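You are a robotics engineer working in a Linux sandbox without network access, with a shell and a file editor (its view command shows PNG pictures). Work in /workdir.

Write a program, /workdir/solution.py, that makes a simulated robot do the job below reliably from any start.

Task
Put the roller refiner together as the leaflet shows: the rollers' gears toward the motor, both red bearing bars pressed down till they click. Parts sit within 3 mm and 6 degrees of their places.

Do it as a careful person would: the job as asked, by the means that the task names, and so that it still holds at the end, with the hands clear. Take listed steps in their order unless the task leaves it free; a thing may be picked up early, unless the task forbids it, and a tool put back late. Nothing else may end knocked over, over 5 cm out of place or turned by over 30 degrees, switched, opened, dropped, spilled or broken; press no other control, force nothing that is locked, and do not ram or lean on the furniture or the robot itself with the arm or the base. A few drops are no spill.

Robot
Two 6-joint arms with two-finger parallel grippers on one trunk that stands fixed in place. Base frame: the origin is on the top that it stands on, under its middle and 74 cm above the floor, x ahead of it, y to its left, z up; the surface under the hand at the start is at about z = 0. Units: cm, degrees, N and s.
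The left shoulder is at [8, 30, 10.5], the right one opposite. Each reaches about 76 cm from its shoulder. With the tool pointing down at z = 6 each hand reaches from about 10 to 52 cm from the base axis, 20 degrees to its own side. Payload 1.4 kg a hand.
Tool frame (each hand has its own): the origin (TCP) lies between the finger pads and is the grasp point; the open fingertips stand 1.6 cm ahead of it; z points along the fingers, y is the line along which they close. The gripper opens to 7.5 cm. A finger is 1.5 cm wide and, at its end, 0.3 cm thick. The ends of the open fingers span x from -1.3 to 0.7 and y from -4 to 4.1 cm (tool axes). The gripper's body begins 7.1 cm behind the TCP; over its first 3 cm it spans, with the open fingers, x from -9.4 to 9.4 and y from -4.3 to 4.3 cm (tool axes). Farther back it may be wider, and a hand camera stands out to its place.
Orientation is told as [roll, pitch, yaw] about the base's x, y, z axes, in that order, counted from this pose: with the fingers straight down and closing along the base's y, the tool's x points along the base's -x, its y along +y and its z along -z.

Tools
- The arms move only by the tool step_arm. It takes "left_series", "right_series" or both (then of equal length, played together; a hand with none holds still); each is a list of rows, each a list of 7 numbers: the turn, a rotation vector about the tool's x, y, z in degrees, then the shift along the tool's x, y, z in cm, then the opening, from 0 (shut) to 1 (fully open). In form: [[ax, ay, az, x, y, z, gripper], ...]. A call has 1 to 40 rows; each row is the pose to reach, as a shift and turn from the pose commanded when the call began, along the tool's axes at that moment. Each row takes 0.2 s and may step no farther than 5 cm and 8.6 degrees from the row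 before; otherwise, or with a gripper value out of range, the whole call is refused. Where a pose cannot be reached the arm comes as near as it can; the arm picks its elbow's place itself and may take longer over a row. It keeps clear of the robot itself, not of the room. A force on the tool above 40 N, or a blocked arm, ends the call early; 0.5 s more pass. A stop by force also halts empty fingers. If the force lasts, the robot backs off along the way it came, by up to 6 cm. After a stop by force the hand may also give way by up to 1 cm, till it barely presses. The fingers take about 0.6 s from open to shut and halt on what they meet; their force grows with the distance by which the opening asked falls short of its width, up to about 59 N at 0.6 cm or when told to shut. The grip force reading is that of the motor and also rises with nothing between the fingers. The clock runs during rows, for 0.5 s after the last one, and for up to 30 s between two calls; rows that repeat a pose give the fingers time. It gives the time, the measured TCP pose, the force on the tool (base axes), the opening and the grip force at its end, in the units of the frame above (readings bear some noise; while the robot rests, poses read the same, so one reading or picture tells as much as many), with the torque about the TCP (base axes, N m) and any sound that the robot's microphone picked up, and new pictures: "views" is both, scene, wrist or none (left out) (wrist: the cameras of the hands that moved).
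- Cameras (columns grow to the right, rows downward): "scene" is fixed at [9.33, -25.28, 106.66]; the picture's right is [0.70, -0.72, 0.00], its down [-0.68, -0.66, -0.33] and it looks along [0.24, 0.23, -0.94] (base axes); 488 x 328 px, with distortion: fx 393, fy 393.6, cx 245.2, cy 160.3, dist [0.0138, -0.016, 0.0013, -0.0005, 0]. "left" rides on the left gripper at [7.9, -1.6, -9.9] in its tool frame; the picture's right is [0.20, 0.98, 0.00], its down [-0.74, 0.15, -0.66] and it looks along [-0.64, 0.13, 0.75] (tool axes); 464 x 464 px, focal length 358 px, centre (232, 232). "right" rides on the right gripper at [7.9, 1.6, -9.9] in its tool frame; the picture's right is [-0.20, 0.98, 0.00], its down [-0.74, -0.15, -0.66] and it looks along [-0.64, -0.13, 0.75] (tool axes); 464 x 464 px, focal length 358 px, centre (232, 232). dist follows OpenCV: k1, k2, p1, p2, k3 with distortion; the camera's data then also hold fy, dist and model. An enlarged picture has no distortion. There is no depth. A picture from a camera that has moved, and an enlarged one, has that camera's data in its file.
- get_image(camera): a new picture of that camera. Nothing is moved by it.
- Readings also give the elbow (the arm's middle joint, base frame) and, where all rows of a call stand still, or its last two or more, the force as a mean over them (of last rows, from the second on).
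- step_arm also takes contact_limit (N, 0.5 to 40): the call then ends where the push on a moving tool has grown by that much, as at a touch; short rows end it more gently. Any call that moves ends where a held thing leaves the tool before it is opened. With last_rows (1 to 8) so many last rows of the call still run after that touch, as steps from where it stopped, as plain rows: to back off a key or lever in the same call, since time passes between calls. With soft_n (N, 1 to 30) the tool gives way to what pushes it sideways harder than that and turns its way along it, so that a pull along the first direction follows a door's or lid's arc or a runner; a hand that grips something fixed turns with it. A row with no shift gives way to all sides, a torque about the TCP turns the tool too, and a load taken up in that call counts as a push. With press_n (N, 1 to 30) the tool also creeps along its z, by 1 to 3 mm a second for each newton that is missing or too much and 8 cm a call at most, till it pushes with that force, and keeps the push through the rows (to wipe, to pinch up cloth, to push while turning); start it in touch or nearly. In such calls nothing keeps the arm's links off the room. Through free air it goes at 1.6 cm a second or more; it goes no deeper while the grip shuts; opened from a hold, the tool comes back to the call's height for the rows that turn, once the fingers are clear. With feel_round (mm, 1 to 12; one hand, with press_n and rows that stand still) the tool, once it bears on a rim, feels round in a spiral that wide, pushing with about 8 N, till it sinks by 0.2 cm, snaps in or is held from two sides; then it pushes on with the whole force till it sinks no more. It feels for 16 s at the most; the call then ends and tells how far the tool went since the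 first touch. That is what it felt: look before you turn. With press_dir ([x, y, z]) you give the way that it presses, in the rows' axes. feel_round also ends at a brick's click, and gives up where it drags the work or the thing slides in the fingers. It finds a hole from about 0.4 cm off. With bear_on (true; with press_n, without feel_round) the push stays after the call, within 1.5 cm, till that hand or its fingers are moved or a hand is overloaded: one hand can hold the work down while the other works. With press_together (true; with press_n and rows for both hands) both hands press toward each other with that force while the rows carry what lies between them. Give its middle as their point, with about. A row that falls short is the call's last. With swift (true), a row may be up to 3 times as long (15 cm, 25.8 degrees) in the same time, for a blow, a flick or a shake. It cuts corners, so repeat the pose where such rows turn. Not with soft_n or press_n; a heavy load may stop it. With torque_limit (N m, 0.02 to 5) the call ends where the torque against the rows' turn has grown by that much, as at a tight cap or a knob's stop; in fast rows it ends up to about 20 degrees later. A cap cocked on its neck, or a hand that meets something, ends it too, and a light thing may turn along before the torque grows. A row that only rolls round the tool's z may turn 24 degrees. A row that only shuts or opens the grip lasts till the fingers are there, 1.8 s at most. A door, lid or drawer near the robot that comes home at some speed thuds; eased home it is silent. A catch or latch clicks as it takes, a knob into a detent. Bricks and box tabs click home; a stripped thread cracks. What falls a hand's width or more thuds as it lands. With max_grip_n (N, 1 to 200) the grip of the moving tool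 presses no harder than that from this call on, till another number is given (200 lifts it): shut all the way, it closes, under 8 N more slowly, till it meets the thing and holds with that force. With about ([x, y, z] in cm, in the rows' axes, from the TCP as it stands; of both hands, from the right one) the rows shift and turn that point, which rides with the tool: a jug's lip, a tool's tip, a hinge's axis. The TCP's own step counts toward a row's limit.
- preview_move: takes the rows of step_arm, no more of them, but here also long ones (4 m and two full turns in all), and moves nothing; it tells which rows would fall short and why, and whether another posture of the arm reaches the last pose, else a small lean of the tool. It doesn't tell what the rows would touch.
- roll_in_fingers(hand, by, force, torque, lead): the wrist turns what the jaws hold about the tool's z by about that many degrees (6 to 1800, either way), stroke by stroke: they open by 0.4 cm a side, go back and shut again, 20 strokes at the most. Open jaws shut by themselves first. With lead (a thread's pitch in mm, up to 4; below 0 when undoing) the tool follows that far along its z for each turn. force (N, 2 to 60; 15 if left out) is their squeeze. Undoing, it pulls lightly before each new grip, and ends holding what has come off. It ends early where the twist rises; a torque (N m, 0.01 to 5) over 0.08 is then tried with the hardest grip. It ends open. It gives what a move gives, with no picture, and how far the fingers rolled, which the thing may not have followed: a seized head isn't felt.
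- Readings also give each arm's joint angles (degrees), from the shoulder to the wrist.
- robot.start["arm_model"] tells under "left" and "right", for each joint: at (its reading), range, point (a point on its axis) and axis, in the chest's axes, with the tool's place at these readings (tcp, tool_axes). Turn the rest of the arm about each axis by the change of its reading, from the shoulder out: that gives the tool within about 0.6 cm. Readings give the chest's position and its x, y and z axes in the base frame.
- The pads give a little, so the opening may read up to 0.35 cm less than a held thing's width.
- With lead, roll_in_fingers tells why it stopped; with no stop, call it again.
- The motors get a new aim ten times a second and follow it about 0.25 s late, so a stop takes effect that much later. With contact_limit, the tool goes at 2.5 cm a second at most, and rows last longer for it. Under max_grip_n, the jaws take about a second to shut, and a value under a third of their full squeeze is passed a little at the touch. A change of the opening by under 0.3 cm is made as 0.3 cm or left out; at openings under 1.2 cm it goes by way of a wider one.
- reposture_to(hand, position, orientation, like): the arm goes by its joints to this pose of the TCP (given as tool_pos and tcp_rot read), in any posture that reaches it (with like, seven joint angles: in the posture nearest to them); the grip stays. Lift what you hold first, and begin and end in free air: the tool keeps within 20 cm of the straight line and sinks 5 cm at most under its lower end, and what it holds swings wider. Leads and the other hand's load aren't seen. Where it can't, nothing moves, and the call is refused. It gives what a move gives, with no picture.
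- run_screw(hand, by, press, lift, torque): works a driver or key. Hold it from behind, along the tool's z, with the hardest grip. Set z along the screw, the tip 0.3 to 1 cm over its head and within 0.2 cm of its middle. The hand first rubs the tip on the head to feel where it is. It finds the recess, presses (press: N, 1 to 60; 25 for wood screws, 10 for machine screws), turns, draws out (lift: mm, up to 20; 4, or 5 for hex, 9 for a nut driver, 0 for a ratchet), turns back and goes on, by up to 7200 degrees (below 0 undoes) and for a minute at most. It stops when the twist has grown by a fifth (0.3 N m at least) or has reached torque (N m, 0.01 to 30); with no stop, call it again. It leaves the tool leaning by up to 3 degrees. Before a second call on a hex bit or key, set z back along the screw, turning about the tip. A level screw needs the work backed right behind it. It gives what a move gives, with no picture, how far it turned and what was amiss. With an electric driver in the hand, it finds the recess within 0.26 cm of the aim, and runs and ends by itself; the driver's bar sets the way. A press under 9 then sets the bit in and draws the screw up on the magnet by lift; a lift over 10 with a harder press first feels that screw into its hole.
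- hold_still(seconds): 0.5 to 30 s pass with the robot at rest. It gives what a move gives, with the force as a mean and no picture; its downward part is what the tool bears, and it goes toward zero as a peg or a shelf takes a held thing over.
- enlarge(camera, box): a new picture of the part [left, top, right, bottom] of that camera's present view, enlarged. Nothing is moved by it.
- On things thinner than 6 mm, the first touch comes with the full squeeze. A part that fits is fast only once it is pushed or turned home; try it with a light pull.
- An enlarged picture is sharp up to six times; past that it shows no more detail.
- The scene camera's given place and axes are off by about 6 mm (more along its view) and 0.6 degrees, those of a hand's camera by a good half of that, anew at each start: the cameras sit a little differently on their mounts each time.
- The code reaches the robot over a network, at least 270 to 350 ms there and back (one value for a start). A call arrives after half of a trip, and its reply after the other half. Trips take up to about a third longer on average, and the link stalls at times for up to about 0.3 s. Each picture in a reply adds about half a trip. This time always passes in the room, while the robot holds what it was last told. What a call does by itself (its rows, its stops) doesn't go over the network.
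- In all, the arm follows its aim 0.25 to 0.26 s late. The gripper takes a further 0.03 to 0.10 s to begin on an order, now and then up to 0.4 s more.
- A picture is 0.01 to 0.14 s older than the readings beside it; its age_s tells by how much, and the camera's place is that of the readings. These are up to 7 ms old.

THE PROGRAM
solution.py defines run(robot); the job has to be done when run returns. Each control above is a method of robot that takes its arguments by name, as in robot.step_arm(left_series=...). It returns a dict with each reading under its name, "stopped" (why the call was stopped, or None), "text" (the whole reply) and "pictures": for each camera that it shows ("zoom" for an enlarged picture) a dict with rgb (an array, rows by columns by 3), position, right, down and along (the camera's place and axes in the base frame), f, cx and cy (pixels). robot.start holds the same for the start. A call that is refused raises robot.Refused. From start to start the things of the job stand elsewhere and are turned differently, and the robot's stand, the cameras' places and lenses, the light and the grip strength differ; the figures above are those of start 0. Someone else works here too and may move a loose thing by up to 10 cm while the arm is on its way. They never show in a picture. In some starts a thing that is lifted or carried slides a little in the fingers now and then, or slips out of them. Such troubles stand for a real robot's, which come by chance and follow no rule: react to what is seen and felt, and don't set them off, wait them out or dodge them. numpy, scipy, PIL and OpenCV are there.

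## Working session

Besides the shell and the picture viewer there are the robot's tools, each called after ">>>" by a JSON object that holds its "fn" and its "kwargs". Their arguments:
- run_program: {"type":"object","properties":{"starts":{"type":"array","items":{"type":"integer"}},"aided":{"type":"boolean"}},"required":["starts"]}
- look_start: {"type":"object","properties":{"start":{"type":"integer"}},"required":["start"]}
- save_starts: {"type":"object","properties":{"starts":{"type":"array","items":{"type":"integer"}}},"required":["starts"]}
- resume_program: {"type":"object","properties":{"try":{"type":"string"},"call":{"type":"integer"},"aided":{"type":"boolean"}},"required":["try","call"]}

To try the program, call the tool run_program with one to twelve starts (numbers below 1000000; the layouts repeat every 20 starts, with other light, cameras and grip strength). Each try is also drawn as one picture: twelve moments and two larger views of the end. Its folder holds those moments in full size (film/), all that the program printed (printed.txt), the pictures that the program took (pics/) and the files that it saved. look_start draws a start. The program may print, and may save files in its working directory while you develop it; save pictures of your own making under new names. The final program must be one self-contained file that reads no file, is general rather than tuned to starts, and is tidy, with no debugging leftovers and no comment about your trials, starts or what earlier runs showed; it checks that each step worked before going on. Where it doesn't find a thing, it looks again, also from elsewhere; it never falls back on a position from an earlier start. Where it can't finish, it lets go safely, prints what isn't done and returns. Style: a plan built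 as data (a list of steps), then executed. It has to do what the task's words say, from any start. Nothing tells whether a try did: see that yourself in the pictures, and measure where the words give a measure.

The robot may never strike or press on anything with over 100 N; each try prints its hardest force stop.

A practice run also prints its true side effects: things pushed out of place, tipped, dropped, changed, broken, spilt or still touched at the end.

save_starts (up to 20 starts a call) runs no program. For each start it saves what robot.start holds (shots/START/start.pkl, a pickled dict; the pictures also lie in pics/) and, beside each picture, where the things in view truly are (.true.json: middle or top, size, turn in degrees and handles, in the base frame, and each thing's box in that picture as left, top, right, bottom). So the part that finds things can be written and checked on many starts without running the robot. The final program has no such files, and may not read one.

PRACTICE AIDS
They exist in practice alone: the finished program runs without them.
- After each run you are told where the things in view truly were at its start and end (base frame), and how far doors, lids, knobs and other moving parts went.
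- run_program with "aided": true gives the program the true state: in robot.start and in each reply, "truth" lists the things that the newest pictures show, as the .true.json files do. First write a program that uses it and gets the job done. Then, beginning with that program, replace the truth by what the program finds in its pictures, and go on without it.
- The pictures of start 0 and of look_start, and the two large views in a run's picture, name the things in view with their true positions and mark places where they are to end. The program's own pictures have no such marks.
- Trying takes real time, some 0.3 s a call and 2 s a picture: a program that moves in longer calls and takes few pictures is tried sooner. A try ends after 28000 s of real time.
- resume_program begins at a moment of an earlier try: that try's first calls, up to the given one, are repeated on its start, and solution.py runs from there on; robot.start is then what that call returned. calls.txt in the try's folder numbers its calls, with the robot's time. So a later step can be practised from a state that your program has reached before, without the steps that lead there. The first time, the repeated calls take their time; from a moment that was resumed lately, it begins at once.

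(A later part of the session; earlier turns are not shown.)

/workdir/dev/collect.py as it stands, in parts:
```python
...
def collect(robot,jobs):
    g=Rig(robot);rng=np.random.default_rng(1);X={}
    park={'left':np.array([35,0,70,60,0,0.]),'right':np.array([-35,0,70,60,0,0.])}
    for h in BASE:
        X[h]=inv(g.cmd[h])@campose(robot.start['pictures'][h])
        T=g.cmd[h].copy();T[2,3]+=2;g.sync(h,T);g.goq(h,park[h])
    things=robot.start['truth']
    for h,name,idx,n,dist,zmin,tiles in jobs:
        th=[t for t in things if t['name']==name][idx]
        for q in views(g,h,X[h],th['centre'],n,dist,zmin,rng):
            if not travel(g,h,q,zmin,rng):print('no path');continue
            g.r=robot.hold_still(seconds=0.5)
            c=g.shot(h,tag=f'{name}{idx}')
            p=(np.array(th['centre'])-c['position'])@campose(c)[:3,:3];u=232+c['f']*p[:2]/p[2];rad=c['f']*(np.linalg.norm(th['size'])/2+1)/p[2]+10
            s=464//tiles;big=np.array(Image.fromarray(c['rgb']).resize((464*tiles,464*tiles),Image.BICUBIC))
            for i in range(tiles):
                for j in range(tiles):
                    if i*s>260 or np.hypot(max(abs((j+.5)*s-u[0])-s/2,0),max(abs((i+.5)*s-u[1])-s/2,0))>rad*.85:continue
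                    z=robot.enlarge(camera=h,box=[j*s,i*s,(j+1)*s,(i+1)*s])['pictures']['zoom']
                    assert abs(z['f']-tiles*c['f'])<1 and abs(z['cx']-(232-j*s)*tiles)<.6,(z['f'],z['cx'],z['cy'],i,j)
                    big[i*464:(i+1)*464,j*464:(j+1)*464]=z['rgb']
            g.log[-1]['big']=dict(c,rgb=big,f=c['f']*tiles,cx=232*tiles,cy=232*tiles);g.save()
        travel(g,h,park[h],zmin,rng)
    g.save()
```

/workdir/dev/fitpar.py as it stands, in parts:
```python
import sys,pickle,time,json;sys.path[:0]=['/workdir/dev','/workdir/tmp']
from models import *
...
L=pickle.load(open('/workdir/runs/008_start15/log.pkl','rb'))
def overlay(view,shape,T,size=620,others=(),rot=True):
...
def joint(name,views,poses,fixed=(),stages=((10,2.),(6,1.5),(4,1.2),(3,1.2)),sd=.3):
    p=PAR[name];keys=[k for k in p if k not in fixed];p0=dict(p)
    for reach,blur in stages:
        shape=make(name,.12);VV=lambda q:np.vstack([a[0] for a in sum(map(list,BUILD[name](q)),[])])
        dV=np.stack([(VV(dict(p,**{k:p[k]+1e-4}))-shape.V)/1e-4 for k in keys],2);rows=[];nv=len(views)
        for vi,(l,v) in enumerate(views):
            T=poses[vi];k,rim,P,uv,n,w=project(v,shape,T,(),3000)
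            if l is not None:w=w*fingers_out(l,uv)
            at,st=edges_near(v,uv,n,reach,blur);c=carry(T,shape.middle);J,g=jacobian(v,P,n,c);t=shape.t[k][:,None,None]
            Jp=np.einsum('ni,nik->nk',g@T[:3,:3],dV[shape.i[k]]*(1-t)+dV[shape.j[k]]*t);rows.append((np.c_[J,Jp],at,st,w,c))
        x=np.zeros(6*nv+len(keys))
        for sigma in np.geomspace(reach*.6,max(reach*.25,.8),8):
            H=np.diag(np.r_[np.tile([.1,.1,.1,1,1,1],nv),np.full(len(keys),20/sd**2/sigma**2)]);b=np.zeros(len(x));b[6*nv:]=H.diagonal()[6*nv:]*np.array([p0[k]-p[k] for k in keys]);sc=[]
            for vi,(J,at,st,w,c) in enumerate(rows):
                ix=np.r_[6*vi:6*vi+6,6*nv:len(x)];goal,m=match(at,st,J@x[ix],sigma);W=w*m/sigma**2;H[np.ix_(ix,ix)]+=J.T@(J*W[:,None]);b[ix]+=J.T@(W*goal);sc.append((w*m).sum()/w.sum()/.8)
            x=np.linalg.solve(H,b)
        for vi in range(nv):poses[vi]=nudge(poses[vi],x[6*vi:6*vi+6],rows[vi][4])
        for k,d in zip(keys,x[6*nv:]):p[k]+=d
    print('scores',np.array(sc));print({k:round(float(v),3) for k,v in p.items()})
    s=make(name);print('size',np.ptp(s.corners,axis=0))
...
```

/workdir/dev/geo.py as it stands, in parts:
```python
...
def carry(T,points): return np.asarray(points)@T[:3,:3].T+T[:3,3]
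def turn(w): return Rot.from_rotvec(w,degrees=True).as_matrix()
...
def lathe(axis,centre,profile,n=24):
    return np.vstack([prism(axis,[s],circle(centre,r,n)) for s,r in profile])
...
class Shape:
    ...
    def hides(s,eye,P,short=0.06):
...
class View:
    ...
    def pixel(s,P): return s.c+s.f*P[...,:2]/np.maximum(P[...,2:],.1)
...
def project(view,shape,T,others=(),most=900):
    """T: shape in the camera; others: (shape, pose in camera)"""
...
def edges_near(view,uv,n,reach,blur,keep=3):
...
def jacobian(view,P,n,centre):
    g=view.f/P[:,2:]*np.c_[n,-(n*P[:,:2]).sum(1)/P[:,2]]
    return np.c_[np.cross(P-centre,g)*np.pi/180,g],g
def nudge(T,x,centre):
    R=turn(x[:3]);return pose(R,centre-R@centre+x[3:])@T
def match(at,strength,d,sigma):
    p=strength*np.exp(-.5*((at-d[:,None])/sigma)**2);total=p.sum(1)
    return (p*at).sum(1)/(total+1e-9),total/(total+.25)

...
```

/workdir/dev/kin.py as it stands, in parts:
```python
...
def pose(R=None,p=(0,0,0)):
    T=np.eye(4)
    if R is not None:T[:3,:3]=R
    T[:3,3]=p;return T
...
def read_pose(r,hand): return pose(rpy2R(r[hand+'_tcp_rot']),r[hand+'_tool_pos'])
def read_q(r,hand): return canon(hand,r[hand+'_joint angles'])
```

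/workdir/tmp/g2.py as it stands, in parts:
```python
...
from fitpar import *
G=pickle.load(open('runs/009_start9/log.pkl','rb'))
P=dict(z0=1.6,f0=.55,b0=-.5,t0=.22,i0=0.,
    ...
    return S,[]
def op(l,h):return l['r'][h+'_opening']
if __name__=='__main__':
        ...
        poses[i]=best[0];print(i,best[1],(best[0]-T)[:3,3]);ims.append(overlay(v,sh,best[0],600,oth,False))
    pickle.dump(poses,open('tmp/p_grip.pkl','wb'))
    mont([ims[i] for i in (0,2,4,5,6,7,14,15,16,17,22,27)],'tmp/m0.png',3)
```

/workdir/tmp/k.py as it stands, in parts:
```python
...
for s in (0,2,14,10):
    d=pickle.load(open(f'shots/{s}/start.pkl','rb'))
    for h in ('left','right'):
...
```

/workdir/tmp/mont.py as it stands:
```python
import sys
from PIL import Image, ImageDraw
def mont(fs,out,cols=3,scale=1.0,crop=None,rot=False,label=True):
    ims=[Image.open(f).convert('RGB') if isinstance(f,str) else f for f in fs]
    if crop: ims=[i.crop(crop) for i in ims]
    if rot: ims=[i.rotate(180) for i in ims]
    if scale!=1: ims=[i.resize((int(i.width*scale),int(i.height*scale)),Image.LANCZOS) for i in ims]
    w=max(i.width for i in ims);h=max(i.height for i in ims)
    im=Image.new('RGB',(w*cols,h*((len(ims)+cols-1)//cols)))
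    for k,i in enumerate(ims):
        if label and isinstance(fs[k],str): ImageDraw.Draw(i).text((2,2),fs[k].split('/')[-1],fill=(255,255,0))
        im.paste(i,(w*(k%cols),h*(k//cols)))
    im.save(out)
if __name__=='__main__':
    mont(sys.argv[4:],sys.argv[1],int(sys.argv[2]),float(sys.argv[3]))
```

View /workdir/tmp/m0.png

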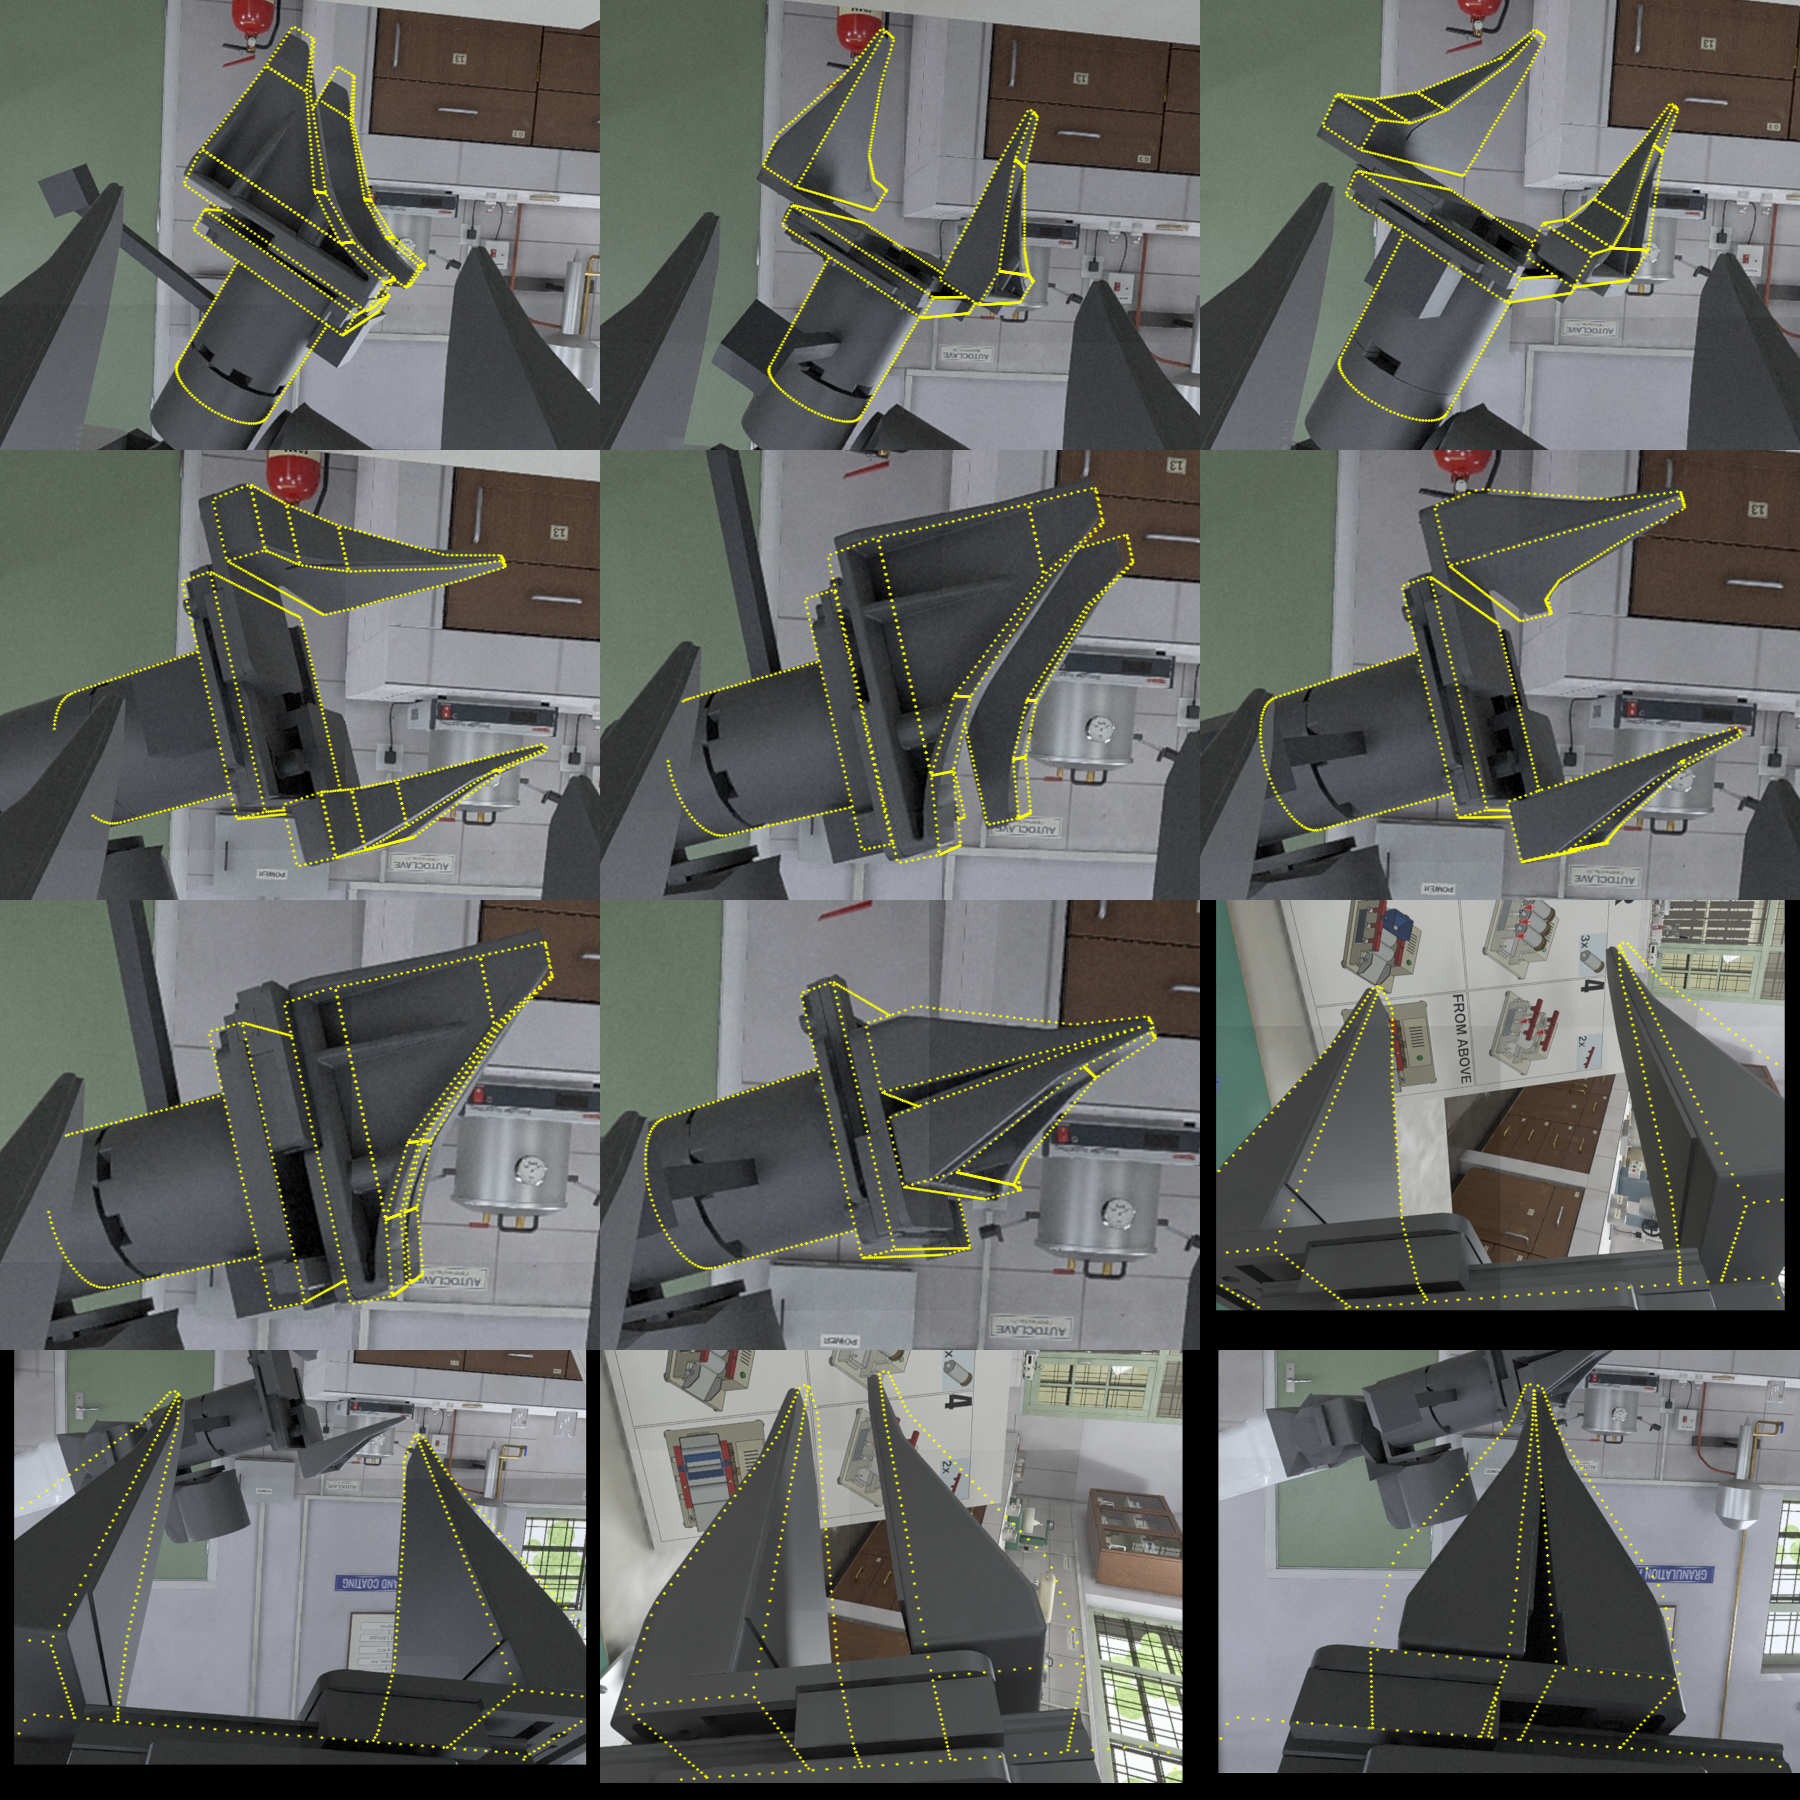

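```bash
cd /workdir; cat > tmp/g3.py <<'E'
import sys;sys.path[:0]=['/workdir/dev','/workdir/tmp']
from fitpar import *
G=pickle.load(open('runs/009_start9/log.pkl','rb'))
P=dict(z0=1.6,f0=.5,b0=-.45,t0=.2,i0=0.,
 z1=-.4,f1=.55,b1=-1.6,t1=.55,i1=.05,
 z2=-3.6,f2=.5,b2=-4.6,t2=1.8,i2=.2,
 z3=-4.8,f3=.5,b3=-6.8,t3=2.25,i3=.25,
 z4=-5.,b4=-9.2,z5=-6.2,f5=.45,i5=.3,t5=2.3,cr=2.85,cz0=-8.6,cz1=-16.,px=3.8,py=4.2,pz0=-7.5,pz1=-8.4,kx=4.8,kz0=-6.3,kz1=-7.3,ky=2.6)
def grip(p,o):
    S=[]
    for s in (-1,1):
        sec=lambda z,f,b,i,t:box((b,f),(s*(o/2+i),s*(o/2+t)),(z,))
        A=[sec(*(p[k+str(n)] for k in 'zfbit')) for n in range(4)]+[sec(p['z4'],p['f3'],p['b4'],p['i3'],p['t3']),sec(p['z5'],p['f5'],p['b4'],p['i5'],p['t5'])]
        for a,b in zip(A,A[1:]):S.append((np.vstack([a,b]),'dark'))
        S.append((box((-4.4-s*p['kx'],-4.4-s*1.5),(s*(o/2+p['t5']),s*(o/2-p['ky'])),(p['kz0'],p['kz1'])),'dark'))
    S.append((lathe(2,(-4.4,0),[(p['cz0'],p['cr']),(p['cz1'],p['cr'])],32),'dark'))
    S.append((box((-4.4-p['px'],-4.4+p['px']),(-p['py'],p['py']),(p['pz0'],p['pz1'])),'dark'))
    return S,[]
poses=pickle.load(open('tmp/p_grip.pkl','rb'))
V=[View(l['big']) for l in G];hand=lambda i:'right' if i<16 else G[i]['cam'];O=[G[i]['r'][hand(i)+'_opening'] for i in range(28)];print(O)
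slot=lambda i:i if i<16 else 16+(G[i]['cam']=='left');ps=[poses[i] for i in range(18)];p0=dict(P);start=[a.copy() for a in ps]
keys=[k for k in P if k not in('z0','cz0','cz1','i0')]
VV=lambda q,o:np.vstack([a[0] for a in grip(q,o)[0]])
for reach,blur in ((16,2.),(12,2.),(10,2.),(8,1.5),(6,1.5),(4,1.2),(4,1.2)):
    rows=[];sh={o:Shape(*grip(P,o),gap=.1) for o in set(O)}
    for i in range(28):
        if i in(3,11,13):continue
        shape=sh[O[i]];dV=np.stack([(VV(dict(P,**{k:P[k]+1e-4}),O[i])-shape.V)/1e-4 for k in keys],2)
        T=ps[slot(i)];k,rim,Q,uv,n,w=project(V[i],shape,T,[(sh[7.5],ps[17])] if i<16 else (),3000)
        m=rim&(shape.P[k,2]>-14);k,Q,uv,n,w=k[m],Q[m],uv[m],n[m],w[m]
        # true outline only
        out=Q+np.c_[n,0*w]*Q[:,2:]/V[i].f*4;I=inv(T);w=w*~shape.hides(I[:3,3],carry(I,out*3));w=w*np.where(shape.P[k,2]<-6.1,.3,1)
        at,st=edges_near(V[i],uv,n,reach*(1 if i<16 else 1.5),blur);c=T[:3,3];J,g=jacobian(V[i],Q,n,c);t=shape.t[k][:,None,None]
        Jp=np.einsum('ni,nik->nk',g@T[:3,:3],dV[shape.i[k]]*(1-t)+dV[shape.j[k]]*t);rows.append((slot(i),np.c_[J,Jp],at,st,w))
    x=np.zeros(6*18+len(keys))
    for sigma in np.geomspace(reach*.8,max(reach*.25,.8),8):
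        H=np.diag(np.r_[np.tile([.1,.1,.1,1,1,1],18),np.full(len(keys),20/.3**2/sigma**2)]);b=np.zeros(len(x));b[108:]=H.diagonal()[108:]*np.array([p0[k]-P[k] for k in keys]);sc=[]
        for s in (16,17):
            H[6*s:6*s+6,6*s:6*s+6]+=np.diag([20,20,20,3000,3000,3000])/sigma**2
            b[6*s+3:6*s+6]+=3000/sigma**2*(start[s]-ps[s])[:3,3]
        for s,J,at,st,w in rows:
            ix=np.r_[6*s:6*s+6,108:len(x)];goal,m=match(at,st,J@x[ix],sigma);W=w*m/sigma**2;H[np.ix_(ix,ix)]+=J.T@(J*W[:,None]);b[ix]+=J.T@(W*goal);sc.append((w*m).sum()/w.sum()/.8)
        x=np.linalg.solve(H,b)
    for s in range(18):ps[s]=nudge(ps[s],x[6*s:6*s+6],ps[s][:3,3].copy())
    for k,d in zip(keys,x[108:]):P[k]+=d
print(np.array(sc));print({k:round(float(v),2) for k,v in P.items()})
for s in (16,17):print(inv(ps[s])[:3,3],rv(inv(ps[s])[:3,:3]),inv(start[s])[:3,3],rv(inv(start[s])[:3,:3]))
sh={o:Shape(*grip(P,o),gap=.2) for o in set(O)}
mont([overlay(V[i],sh[O[i]],ps[slot(i)],600,(),False) for i in (0,2,4,5,6,7,14,15,16,17,22,27)],'tmp/m0.png',3)
pickle.dump((P,ps),open('tmp/p_grip2.pkl','wb'))
E
python3 tmp/g3.py
```

```text
[7.5, 7.5, 7.5, 7.5, 7.5, 7.5, 7.5, 7.5, 0.0, 0.0, 0.0, 0.0, 0.0, 0.0, 0.0, 0.0, 7.5, 7.5, 5.6, 5.6, 3.8, 3.8, 1.9, 1.9, 0.8, 0.8, 0.0, 0.0]
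[0.81 0.87 0.78 0.8  0.81 0.76 0.81 0.74 0.77 0.81 0.77 0.75 0.77 0.83 0.82 0.81 0.79 0.8  0.83 0.83 0.81 0.81 0.81 0.27 0.23]
{'z0': 1.6, 'f0': 0.43, 'b0': -0.73, 't0': 0.27, 'i0': 0.0, 'z1': -0.96, 'f1': 0.47, 'b1': -2.83, 't1': 0.73, 'i1': 0.05, 'z2': -3.46, 'f2': 0.56, 'b2': -5.09, 't2': 1.73, 'i2': 0.23, 'z3': -4.88, 'f3': 0.52, 'b3': -7.43, 't3': 2.4, 'i3': 0.4, 'z4': -5.25, 'b4': -9.25, 'z5': -6.18, 'f5': 0.46, 'i5': 0.48, 't5': 2.47, 'cr': 2.82, 'cz0': -8.6, 'cz1': -16.0, 'px': 4.23, 'py': 4.43, 'pz0': -7.34, 'pz1': -8.38, 'kx': 4.61, 'kz0': -6.35, 'kz1': -6.99, 'ky': 2.7}
[ 8.21  1.95 -9.87] [-30.88 -37.12  96.2 ] [ 7.83  1.67 -9.81] [-29.52 -36.29  96.87]
[ 8.28 -1.77 -9.76] [-35.78 -29.46  74.34] [  7.87  -1.51 -10.06] [-34.17 -28.07  74.68]
```

View /workdir/tmp/m0.png

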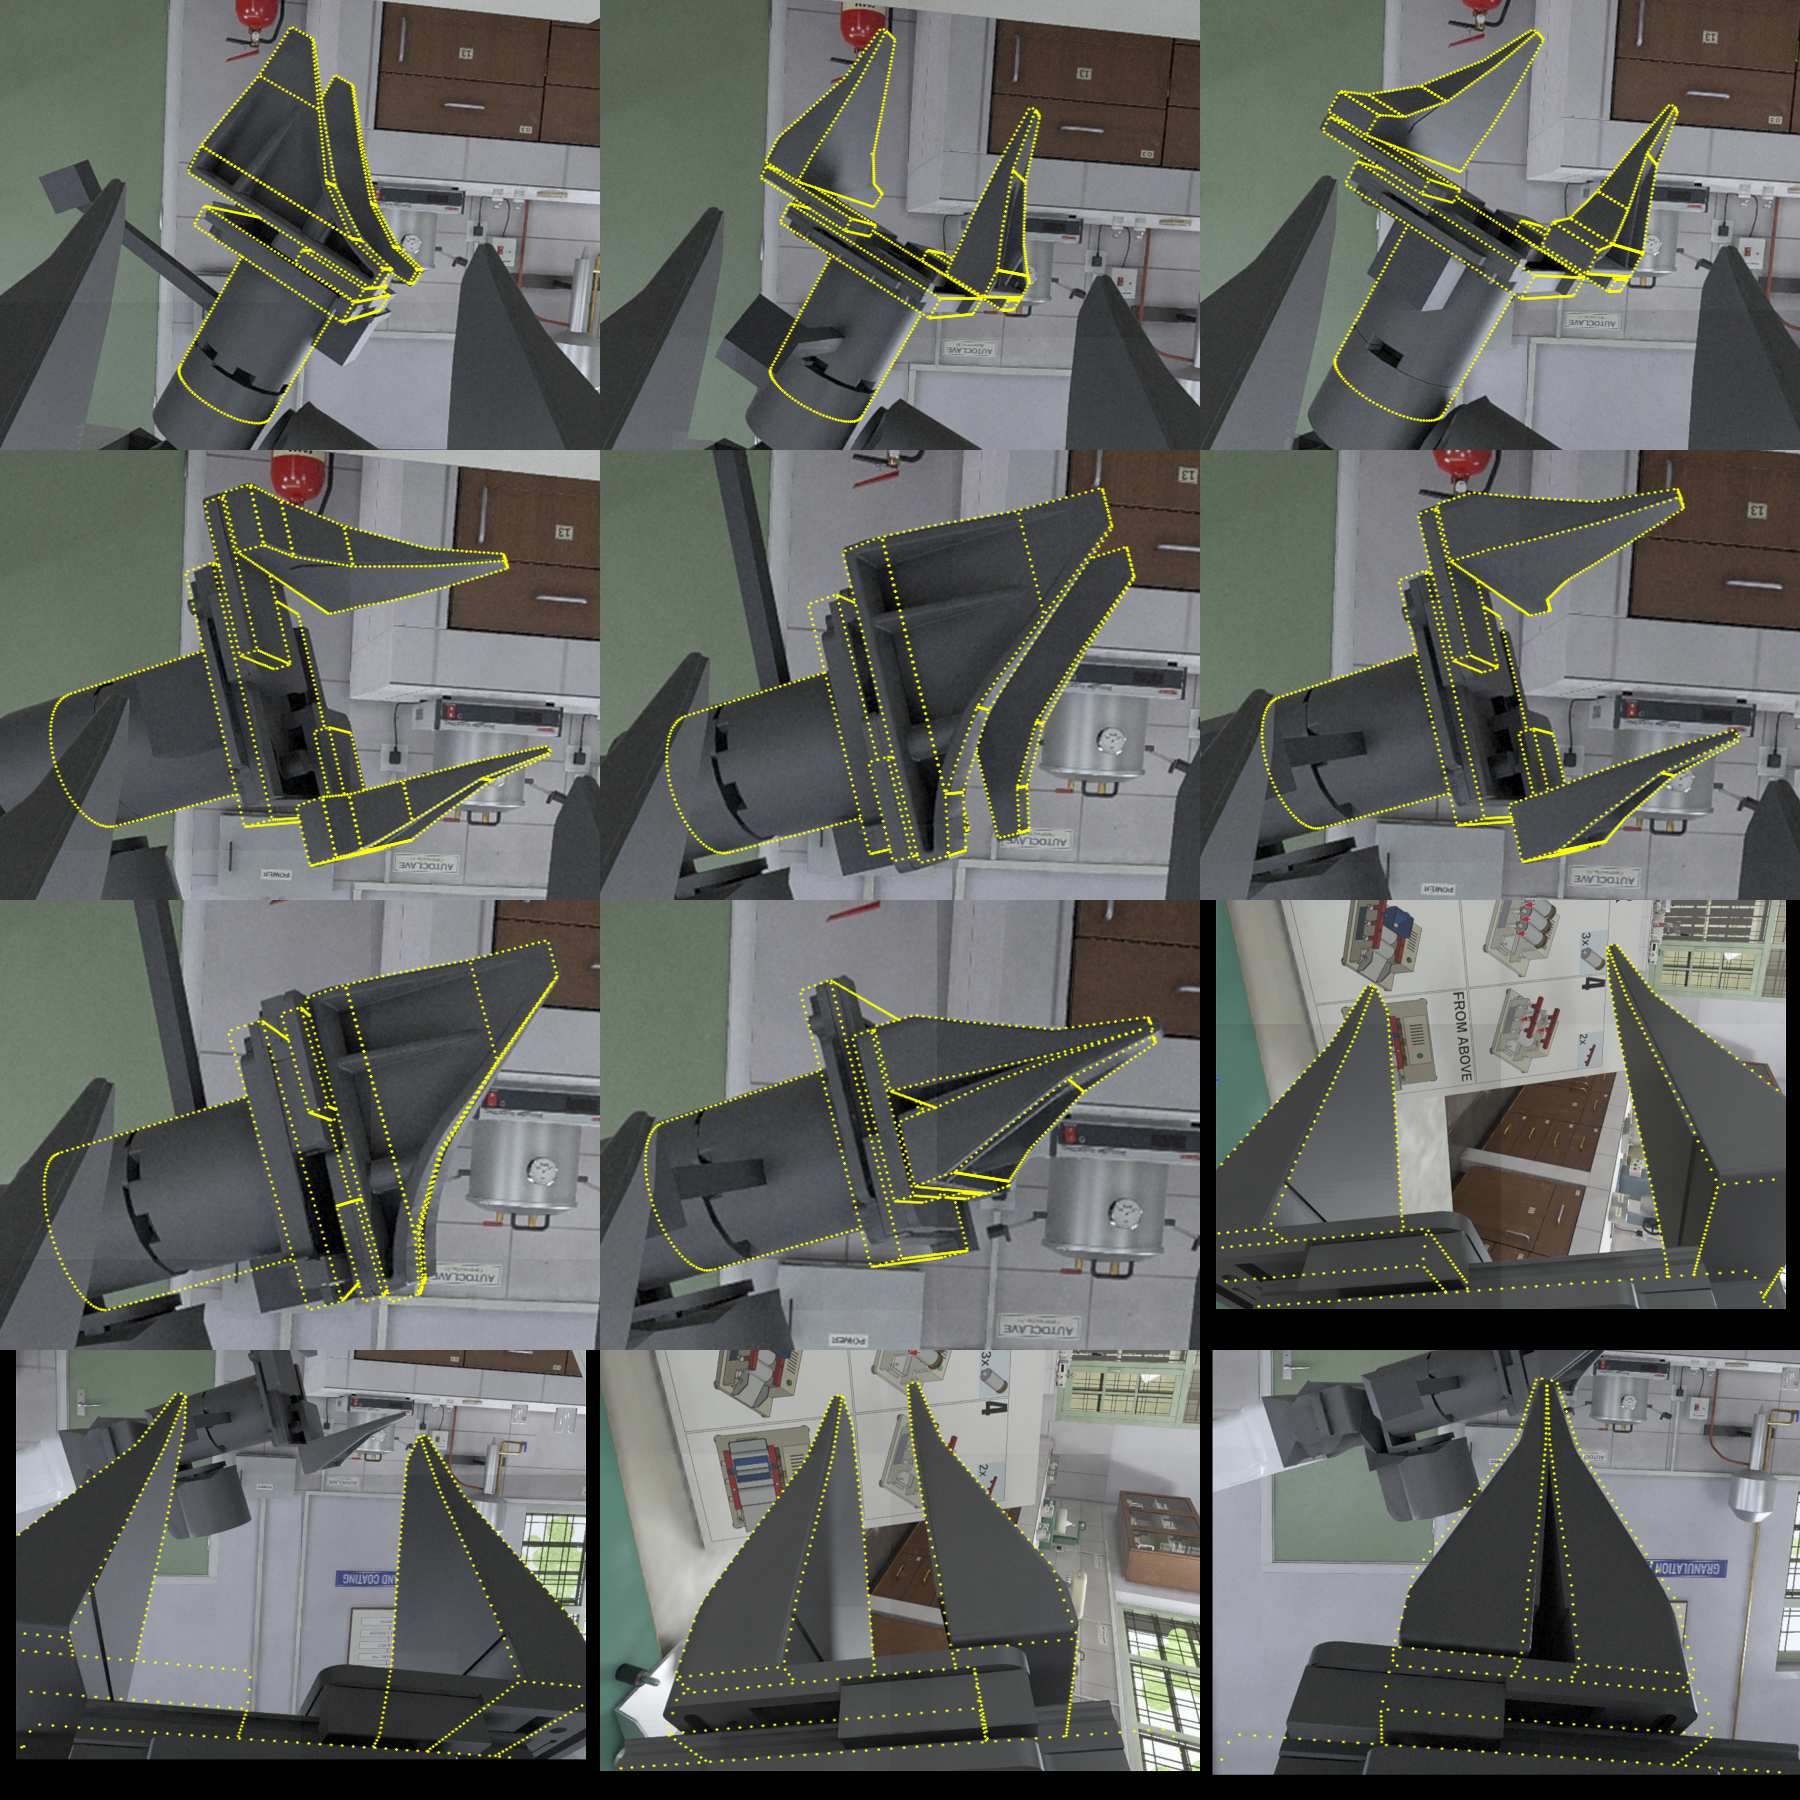

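```bash
cd /workdir; cat > tmp/g4.py <<'E'
import sys;sys.path[:0]=['/workdir/dev','/workdir/tmp']
from fitpar import *
P,ps=pickle.load(open('tmp/p_grip2.pkl','rb'))
def grip(p,o):
    S=[]
    for s in (-1,1):
        sec=lambda z,f,b,i,t:box((b,f),(s*(o/2+i),s*(o/2+t)),(z,))
        A=[sec(*(p[k+str(n)] for k in 'zfbit')) for n in range(4)]+[sec(p['z4'],p['f3'],p['b4'],p['i3'],p['t3']),sec(p['z5'],p['f5'],p['b4'],p['i5'],p['t5'])]
        for a,b in zip(A,A[1:]):S.append((np.vstack([a,b]),'dark'))
    return S,[]
sh=Shape(*grip(P,7.5),gap=.08)
for h in ('right','left'):
  A=[]
  for s in range(20):
    st=pickle.load(open(f'shots/{s}/start.pkl','rb'));v=View(st['pictures'][h]);T0=inv(v.T)@read_pose(st,h);T=T0
    for reach,blur in ((12,1.5),(8,1.),(5,1.),(3,.8),(2,.8)):
        k,rim,Q,uv,n,w=project(v,sh,T,(),3000);m=rim&(sh.P[k,2]>-5.8)&(uv[:,1]<380);k,Q,uv,n,w=k[m],Q[m],uv[m],n[m],w[m]
        at,stg=edges_near(v,uv,n,reach,blur);c=np.zeros(3);J,_=jacobian(v,Q,n,c);x=np.zeros(6)
        for sigma in np.geomspace(reach*.6,max(reach*.2,.5),8):
            goal,m=match(at,stg,J@x,sigma);W=w*m/sigma**2
            x=np.linalg.solve(J.T@(J*W[:,None])+np.diag([1,1,1,10,10,10]),J.T@(W*goal))
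        T=nudge(T,x,c)
    a=np.r_[inv(T0)[:3,3],rv(inv(T0)[:3,:3]),inv(T)[:3,3],rv(inv(T)[:3,:3])];A.append(a);print(s,a[:6],a[6:],round((w*m).sum()/w.sum()/.8,2),v.f,v.pixel(carry(T,[0,0,1.6])))
  A=np.array(A);print(np.median(A,0),A.std(0),(A[:,6:]-A[:,:6]).std(0),sep='\n')
E
python3 tmp/g4.py
```

```text
0 [  8.     1.68  -9.96 -29.57 -36.16  96.84] [  7.89   1.96  -9.74 -30.94 -36.77  96.39] 0.86 358.1 [219.04 189.9 ]
1 [  7.8    1.72  -9.99 -29.47 -36.31  96.88] [  8.01   1.81  -9.76 -30.94 -37.12  96.91] 0.92 358.1 [225.45 190.39]
2 [  7.95   1.55  -9.95 -29.45 -36.22  96.81] [  8.19   1.73 -10.14 -30.18 -37.09  96.32] 0.9 358.1 [230.33 190.44]
3 [  7.91   1.53  -9.91 -29.56 -36.32  96.67] [  7.58   1.64  -9.05 -28.06 -36.09  97.2 ] 0.57 358.1 [235.29 206.13]
4 [  7.83   1.53  -9.99 -29.59 -36.2   96.81] [  8.32   1.5  -10.18 -30.95 -36.93  96.81] 0.91 358.1 [233.85 189.88]
5 [  8.01   1.62  -9.97 -29.45 -36.25  96.77] [  7.71   1.62  -9.5  -30.55 -37.29  96.43] 0.88 358.1 [229.96 187.64]
6 [  7.88   1.76  -9.98 -29.55 -36.21  96.7 ] [  8.01   1.31  -9.79 -30.6  -37.04  96.56] 0.9 358.1 [238.49 189.07]
7 [  7.96   1.62  -9.94 -29.48 -36.22  96.84] [  8.68   1.74 -10.08 -30.91 -36.72  96.62] 0.89 358.1 [228.85 200.19]
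8 [  7.79   1.69  -9.95 -29.33 -36.36  96.85] [  7.87   1.47  -9.26 -30.75 -37.4   96.81] 0.92 358.1 [235.03 193.27]
9 [  7.73   1.64  -9.99 -29.45 -36.21  96.95] [  7.35   0.68  -9.32 -31.52 -32.83  95.41] 0.54 358.1 [232.16 193.22]
10 [  7.8    1.54  -9.97 -29.43 -36.26  96.82] [  7.75   1.54  -9.19 -30.7  -37.49  96.42] 0.91 358.1 [232.53 191.62]
11 [  7.76   1.5   -9.87 -29.57 -36.38  96.91] [  8.57   1.65 -10.17 -30.53 -37.24  96.42] 0.87 358.1 [233.63 195.3 ]
12 [  7.76   1.55  -9.97 -29.45 -36.26  96.75] [  7.6    1.44  -8.7  -31.12 -36.91  95.97] 0.59 358.1 [229.92 196.55]
13 [  7.78   1.62  -9.98 -29.51 -36.28  96.85] [  7.86   1.5   -9.92 -31.03 -37.6   96.46] 0.88 358.1 [233.24 180.89]
14 [  7.81   1.71  -9.96 -29.41 -36.23  96.84] [  8.17   0.33 -10.8  -31.98 -31.34  96.44] 0.48 358.1 [236.27 193.09]
15 [  8.02   1.64  -9.99 -29.57 -36.18  96.84] [  7.64   1.56  -9.53 -30.77 -37.09  96.41] 0.93 358.1 [229.59 185.37]
16 [  7.97   1.7   -9.96 -29.56 -36.19  96.86] [  8.67   2.68  -9.19 -29.75 -43.57  96.9 ] 0.57 358.1 [234.63 193.05]
17 [  7.77   1.74  -9.96 -29.55 -36.27  96.88] [  8.24   1.67  -9.74 -30.33 -37.5   96.57] 0.87 358.1 [233.4  195.02]
18 [  7.86   1.48  -9.95 -29.58 -36.27  96.83] [  7.61   1.5   -9.5  -30.47 -37.25  96.94] 0.94 358.1 [233.48 185.7 ]
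19 [  7.77   1.52  -9.98 -29.48 -36.32  96.84] [  8.54   1.73 -10.19 -30.93 -37.47  96.74] 0.89 358.1 [231.15 192.62]
[  7.82   1.62  -9.97 -29.5  -36.26  96.84   7.95   1.59  -9.74 -30.76 -37.11  96.51]
[0.09 0.09 0.03 0.07 0.06 0.06 0.39 0.45 0.48 0.75 2.18 0.37]
[0.39 0.46 0.49 0.78 2.18 0.4 ]
0 [  7.99  -1.64 -10.   -34.36 -27.87  74.71] [  8.27  -1.85  -9.77 -34.91 -29.16  74.53] 0.91 358.1 [238.1  197.34]
1 [  7.88  -1.54 -10.02 -34.34 -28.    74.71] [  7.66  -1.73  -9.51 -35.46 -29.14  74.13] 0.91 358.1 [235.87 185.6 ]
2 [  7.92  -1.72 -10.01 -34.33 -27.94  74.7 ] [  7.74  -1.71  -9.59 -35.56 -29.    74.22] 0.93 358.1 [234.   186.04]
3 [  7.84  -1.72 -10.03 -34.32 -27.98  74.57] [  7.85  -1.9   -9.7  -35.53 -28.69  74.41] 0.85 358.1 [237.46 188.93]
4 [  7.81  -1.68 -10.03 -34.41 -27.94  74.69] [  8.3   -1.59  -9.61 -35.41 -29.25  74.33] 0.93 358.1 [229.83 196.7 ]
5 [  7.96  -1.72 -10.03 -34.25 -27.94  74.7 ] [  7.72  -1.99  -9.44 -35.25 -29.09  73.97] 0.8 358.1 [242.52 190.18]
6 [  7.93  -1.53 -10.05 -34.39 -27.92  74.59] [  8.02  -1.82  -9.68 -35.39 -28.93  74.49] 0.93 358.1 [235.99 192.16]
7 [  7.96  -1.67 -10.   -34.34 -27.98  74.72] [  8.02  -1.52  -9.49 -34.78 -29.29  74.31] 0.92 358.1 [231.71 195.05]
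8 [  7.83  -1.54 -10.03 -34.15 -28.01  74.75] [  7.54  -1.76  -8.89 -35.75 -29.15  73.87] 0.88 358.1 [236.16 191.53]
9 [  7.79  -1.58 -10.05 -34.31 -27.87  74.81] [  8.23  -1.79  -9.75 -35.68 -29.2   74.33] 0.92 358.1 [234.19 192.76]
10 [  7.79  -1.66 -10.04 -34.24 -27.96  74.77] [  7.88  -1.51  -9.65 -35.18 -28.98  74.02] 0.88 358.1 [229.23 188.78]
11 [  7.79  -1.72 -10.04 -34.35 -28.12  74.75] [  8.75  -1.89  -9.9  -35.43 -29.44  74.14] 0.89 358.1 [235.53 201.25]
12 [  7.77  -1.64 -10.03 -34.37 -27.96  74.62] [  7.99  -1.7   -9.23 -35.56 -28.9   74.14] 0.91 358.1 [231.95 197.27]
13 [  7.8   -1.59 -10.08 -34.35 -27.94  74.65] [  8.28  -1.92  -9.88 -35.52 -28.87  74.23] 0.91 358.1 [236.07 194.38]
14 [  7.84  -1.57 -10.02 -34.33 -27.89  74.76] [  7.96  -1.9   -9.5  -35.24 -28.81  73.94] 0.94 358.1 [237.64 194.99]
15 [  8.    -1.68 -10.02 -34.38 -27.95  74.65] [  8.    -2.03  -9.83 -35.13 -28.67  73.91] 0.95 358.1 [240.06 192.25]
16 [  7.94  -1.58 -10.   -34.34 -27.94  74.77] [  7.65  -1.43  -9.12 -33.83 -28.74  74.63] 0.54 358.1 [232.41 199.18]
17 [  7.87  -1.55 -10.02 -34.43 -27.96  74.77] [  8.1   -1.31  -9.92 -35.41 -29.33  74.3 ] 0.93 358.1 [224.35 186.35]
18 [  7.81  -1.7  -10.04 -34.46 -28.    74.6 ] [  7.81  -1.43  -9.48 -35.35 -29.17  74.51] 0.9 358.1 [228.53 188.6 ]
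19 [  7.75  -1.68 -10.05 -34.33 -27.98  74.74] [  8.68  -1.16  -9.85 -35.3  -33.76  74.43] 0.5 358.1 [238.05 182.47]
[  7.84  -1.65 -10.03 -34.34 -27.95  74.71   8.    -1.74  -9.63 -35.4  -29.12  74.26]
[0.08 0.07 0.02 0.07 0.05 0.07 0.31 0.23 0.26 0.41 1.05 0.22]
[0.35 0.24 0.26 0.42 1.04 0.24]
```

```bash
cd /workdir; cat > tmp/g5.py <<'E'
import sys;sys.path[:0]=['/workdir/dev','/workdir/tmp']
from fitpar import *
P,ps=pickle.load(open('tmp/p_grip2.pkl','rb'))
for h,fit,nom in (('right',[7.99,1.62,-9.78,-30.76,-37.2,96.55],[7.85,1.62,-9.97,-29.5,-36.26,96.84]),('left',[8.0,-1.74,-9.63,-35.4,-29.08,74.22],[7.85,-1.63,-10.03,-34.34,-27.95,74.71])):
    F=pose(turn(fit[3:]),fit[:3]);N=pose(turn(nom[3:]),nom[:3]);E=N@inv(F);print(h,rv(E[:3,:3]),E[:3,3],carry(E,[0,0,1.6]),carry(E,[.5,0,-6.2]))
pr=pickle.load(open('tmp/p_refiner.pkl','rb'));print(type(pr),len(pr))
print([(t['name'],t['centre'],t['yaw']) for t in L[0]['truth']],[l['cam'] for l in L])
E
python3 tmp/g5.py; cat tmp/f2.py | head -30
```

```text
right [0.04 1.39 0.08] [ 0.1  -0.02 -0.  ] [ 0.14 -0.02  1.6 ] [ 0.45 -0.01 -6.21]
left [0.04 1.47 0.15] [ 0.1   0.08 -0.2 ] [0.14 0.08 1.4 ] [ 0.44  0.09 -6.41]
<class 'list'> 12
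[('drip pan', [20.3, 23.0, 1.7], -90.0), ('refiner roller', [32.6, 16.0, 4.0], -90.0), ('refiner roller', [32.6, 23.0, 4.0], -90.0), ('refiner roller', [32.6, 30.0, 4.0], -90.0), ('feed hopper', [28.4, -19.2, 3.0], -104.0), ('take-off chute', [33.5, -33.8, 3.6], -90.0), ('bearing bar', [24.4, -35.7, 1.5], 62.0), ('bearing bar', [4.4, -13.8, 0.6], -32.0), ('roller refiner', [28.1, -2.1, 6.2], -90.0), ('roller kit board', [27.5, -2.5, 2.2], -90.0), ('refiner leaflet', [56.5, -7.3, 13.3], -97.0)] ['right', 'right', 'right', 'right', 'right', 'right', 'left', 'left', 'left', 'left', 'left', 'left', 'left', 'left', 'left', 'left', 'left', 'left', 'left', 'left', 'left', 'right', 'right', 'right', 'right', 'right', 'right', 'right', 'right', 'right', 'right', 'right', 'right', 'right', 'right', 'right', 'right', 'right', 'right', 'right', 'right']
import sys;sys.path.insert(0,'dev')
from fitpar import *
poses=pickle.load(open('tmp/p_refiner.pkl','rb'));views=[(L[i],View(L[i]['big'])) for i in range(12)]
joint('refiner',views,poses,fixed=('wx','pin','pinx0','pinx1'),stages=((20,3.),(14,2.),(10,2.),(8,1.5),(6,1.5),(4,1.2),(3,1.2),(3,1.2)))
s=make('refiner',.25);store()
mont([overlay(views[i][1],s,poses[i],900) for i in (1,2,7,10)],'tmp/z.png',2)
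pickle.dump(poses,open('tmp/p_refiner.pkl','wb'))
```

```bash
cd /workdir; python3 - <<'E'
import re
s=open('tmp/g3.py').read()
s=s.replace("print(O)\n","O=[o if o>0 else -.16 for o in O]\n")
s=s.replace("ps=[poses[i] for i in range(18)];p0=dict(P);start=[a.copy() for a in ps]","P,ps=pickle.load(open('tmp/p_grip2.pkl','rb'));E=pose(turn([.04,1.43,.1]),(.1,.03,-.1));ps=[a@inv(E) for a in ps];p0=dict(P);start=[a.copy() for a in ps]")
s=s.replace("np.diag([20,20,20,3000,3000,3000])","np.diag([1e7,1e7,1e7,3000,3000,3000])").replace("('z0','cz0'","('cz0'")
s=s.replace("w=w*np.where(shape.P[k,2]<-6.1,.3,1)","w=w*np.where(shape.P[k,2]<-6.1,.3*(i<16),1)").replace("((16,2.),(12,2.),(10,2.),(8,1.5),","((8,1.5),")
s=s.replace("pickle.dump((P,ps),open('tmp/p_grip2.pkl'","pickle.dump((P,ps),open('tmp/p_grip3.pkl'")
open('tmp/g3b.py','w').write(s)
E
python3 tmp/g3b.py
cat > tmp/g6.py <<'E'
import sys;sys.path[:0]=['/workdir/dev','/workdir/tmp']
from fitpar import *
E=pose(turn([.04,1.43,.1]),(.1,.03,-.1))
X={'right':E@pose(turn([-30.77,-37.09,96.41]),[7.64,1.56,-9.53]),'left':E@pose(turn([-35.13,-28.67,73.91]),[8.,-2.03,-9.83])}
pr=pickle.load(open('tmp/p_refiner.pkl','rb'));W=pose(None,(25,-1.5,.9))
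for l,T in zip(L,pr):
    h=l['cam'];tool=W@inv(T)@inv(X[h]);q=read_q(l['r'],h);R=read_pose(l['r'],h);print(h,q,ik(h,tool,-30)-q,(tool-R)[:3,3],rv(tool[:3,:3]@R[:3,:3].T),'|',(fk(h,q)-R)[:3,3])
E
python3 tmp/g6.py
```

```text
[0.81 0.87 0.84 0.85 0.85 0.8  0.83 0.73 0.81 0.87 0.84 0.75 0.82 0.9  0.86 0.88 0.84 0.87 0.88 0.88 0.87 0.85 0.85 0.72 0.64]
{'z0': 1.54, 'f0': 0.57, 'b0': -0.59, 't0': 0.27, 'i0': 0.0, 'z1': -1.16, 'f1': 0.58, 'b1': -2.91, 't1': 0.74, 'i1': 0.06, 'z2': -3.62, 'f2': 0.62, 'b2': -5.22, 't2': 1.75, 'i2': 0.24, 'z3': -4.95, 'f3': 0.56, 'b3': -7.62, 't3': 2.36, 'i3': 0.41, 'z4': -5.25, 'b4': -9.26, 'z5': -6.24, 'f5': 0.38, 'i5': 0.47, 't5': 2.51, 'cr': 2.81, 'cz0': -8.6, 'cz1': -16.0, 'px': 4.34, 'py': 4.29, 'pz0': -7.14, 'pz1': -8.46, 'kx': 4.74, 'kz0': -6.32, 'kz1': -6.99, 'ky': 2.71}
[  8.08   1.97 -10.16] [-29.58 -36.16  96.52] [  8.05   2.   -10.17] [-29.58 -36.16  96.52]
[  8.16  -1.74 -10.04] [-34.76 -28.34  74.78] [  8.14  -1.72 -10.06] [-34.76 -28.34  74.78]
right [ 29.8  -0.8  80.5  81.8 -18.7 107. ] [-0.09  2.33 -1.54  2.99  1.97 -2.95] [ 0.03 -0.59 -1.16] [-3.8   1.12  1.99] | [ 0.02 -0.03 -0.01]
right [  3.   -9.3 111.   70.1 -46.3 -71. ] [ 0.78  3.11 -1.72  2.22  1.32 -2.11] [ 0.12 -0.04 -0.69] [-1.61  1.92  2.11] | [ 0.02 -0.01  0.02]
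right [ 27.9 -39.7 130.   45.6 -27.5  53. ] [-1.2   3.02  0.06  1.37  0.55 -3.92] [ 0.51 -0.55 -1.67] [-3.61  1.04  1.13] | [-0.03  0.02  0.  ]
right [ -4.6   4.5 100.1  80.7 -48.2 102.4] [ 1.24  2.59 -2.27  2.04  1.09 -1.19] [ 0.12  0.49 -0.49] [-0.96  1.52  2.14] | [-0.01  0.01 -0.  ]
right [ 53.  -10.5  94.9  72.8   0.2 -49. ] [-1.59  1.92 -0.43  2.55  1.14 -4.45] [ 0.77 -1.17 -0.74] [-4.89  0.49  2.12] | [ 0.01 -0.01 -0.01]
right [ 41.5  -1.8  87.5  78.3 -11.5  63.6] [-0.59  2.33 -1.4   3.09  1.73 -3.69] [ 0.23 -1.03 -0.96] [-4.2   0.87  2.52] | [ 0.02 -0.01 -0.04]
left [ -37.7    3.9   82.2   77.9   17.3 -111.1] [ 0.84  2.22 -1.76  3.21 -0.96  1.55] [ 0.27  0.73 -0.89] [ 3.04  1.82 -0.35] | [ 0.01  0.02 -0.  ]
left [ -7.4   1.   99.9  77.   47.  105.8] [-0.22  2.79 -2.21  2.85 -0.7   0.73] [ 0.01  0.05 -0.51] [ 1.1   2.8  -0.75] | [-0.   -0.   -0.01]
left [-40.8 -23.9 115.5  49.6  21.9 -25.2] [ 1.85  2.1  -0.26  2.36  0.39  2.47] [ 0.43  0.85 -1.21] [ 2.88  1.83 -0.18] | [ 0.02 -0.    0.  ]
left [  -9.1   14.    91.6   83.    48.2 -101.7] [-0.23  2.9  -3.26  3.25 -0.86  0.55] [ 0.39 -0.1  -0.31] [ 1.16  2.23 -0.68] | [ 0.01 -0.02  0.01]
left [-56.   -9.5 101.6  59.2  -4.7  58.2] [ 2.07  1.31 -0.01  2.28  0.4   2.76] [ 0.54  1.16 -0.97] [ 3.55  1.45 -0.52] | [ 0.01 -0.05 -0.02]
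left [ -5.2 -12.5 112.8  68.6  46.6  50.8] [-0.39  2.42 -1.16  1.84 -0.69  0.47] [-0.04  0.03 -0.53] [ 1.    2.66 -0.52] | [ 0.01 -0.   -0.03]
```

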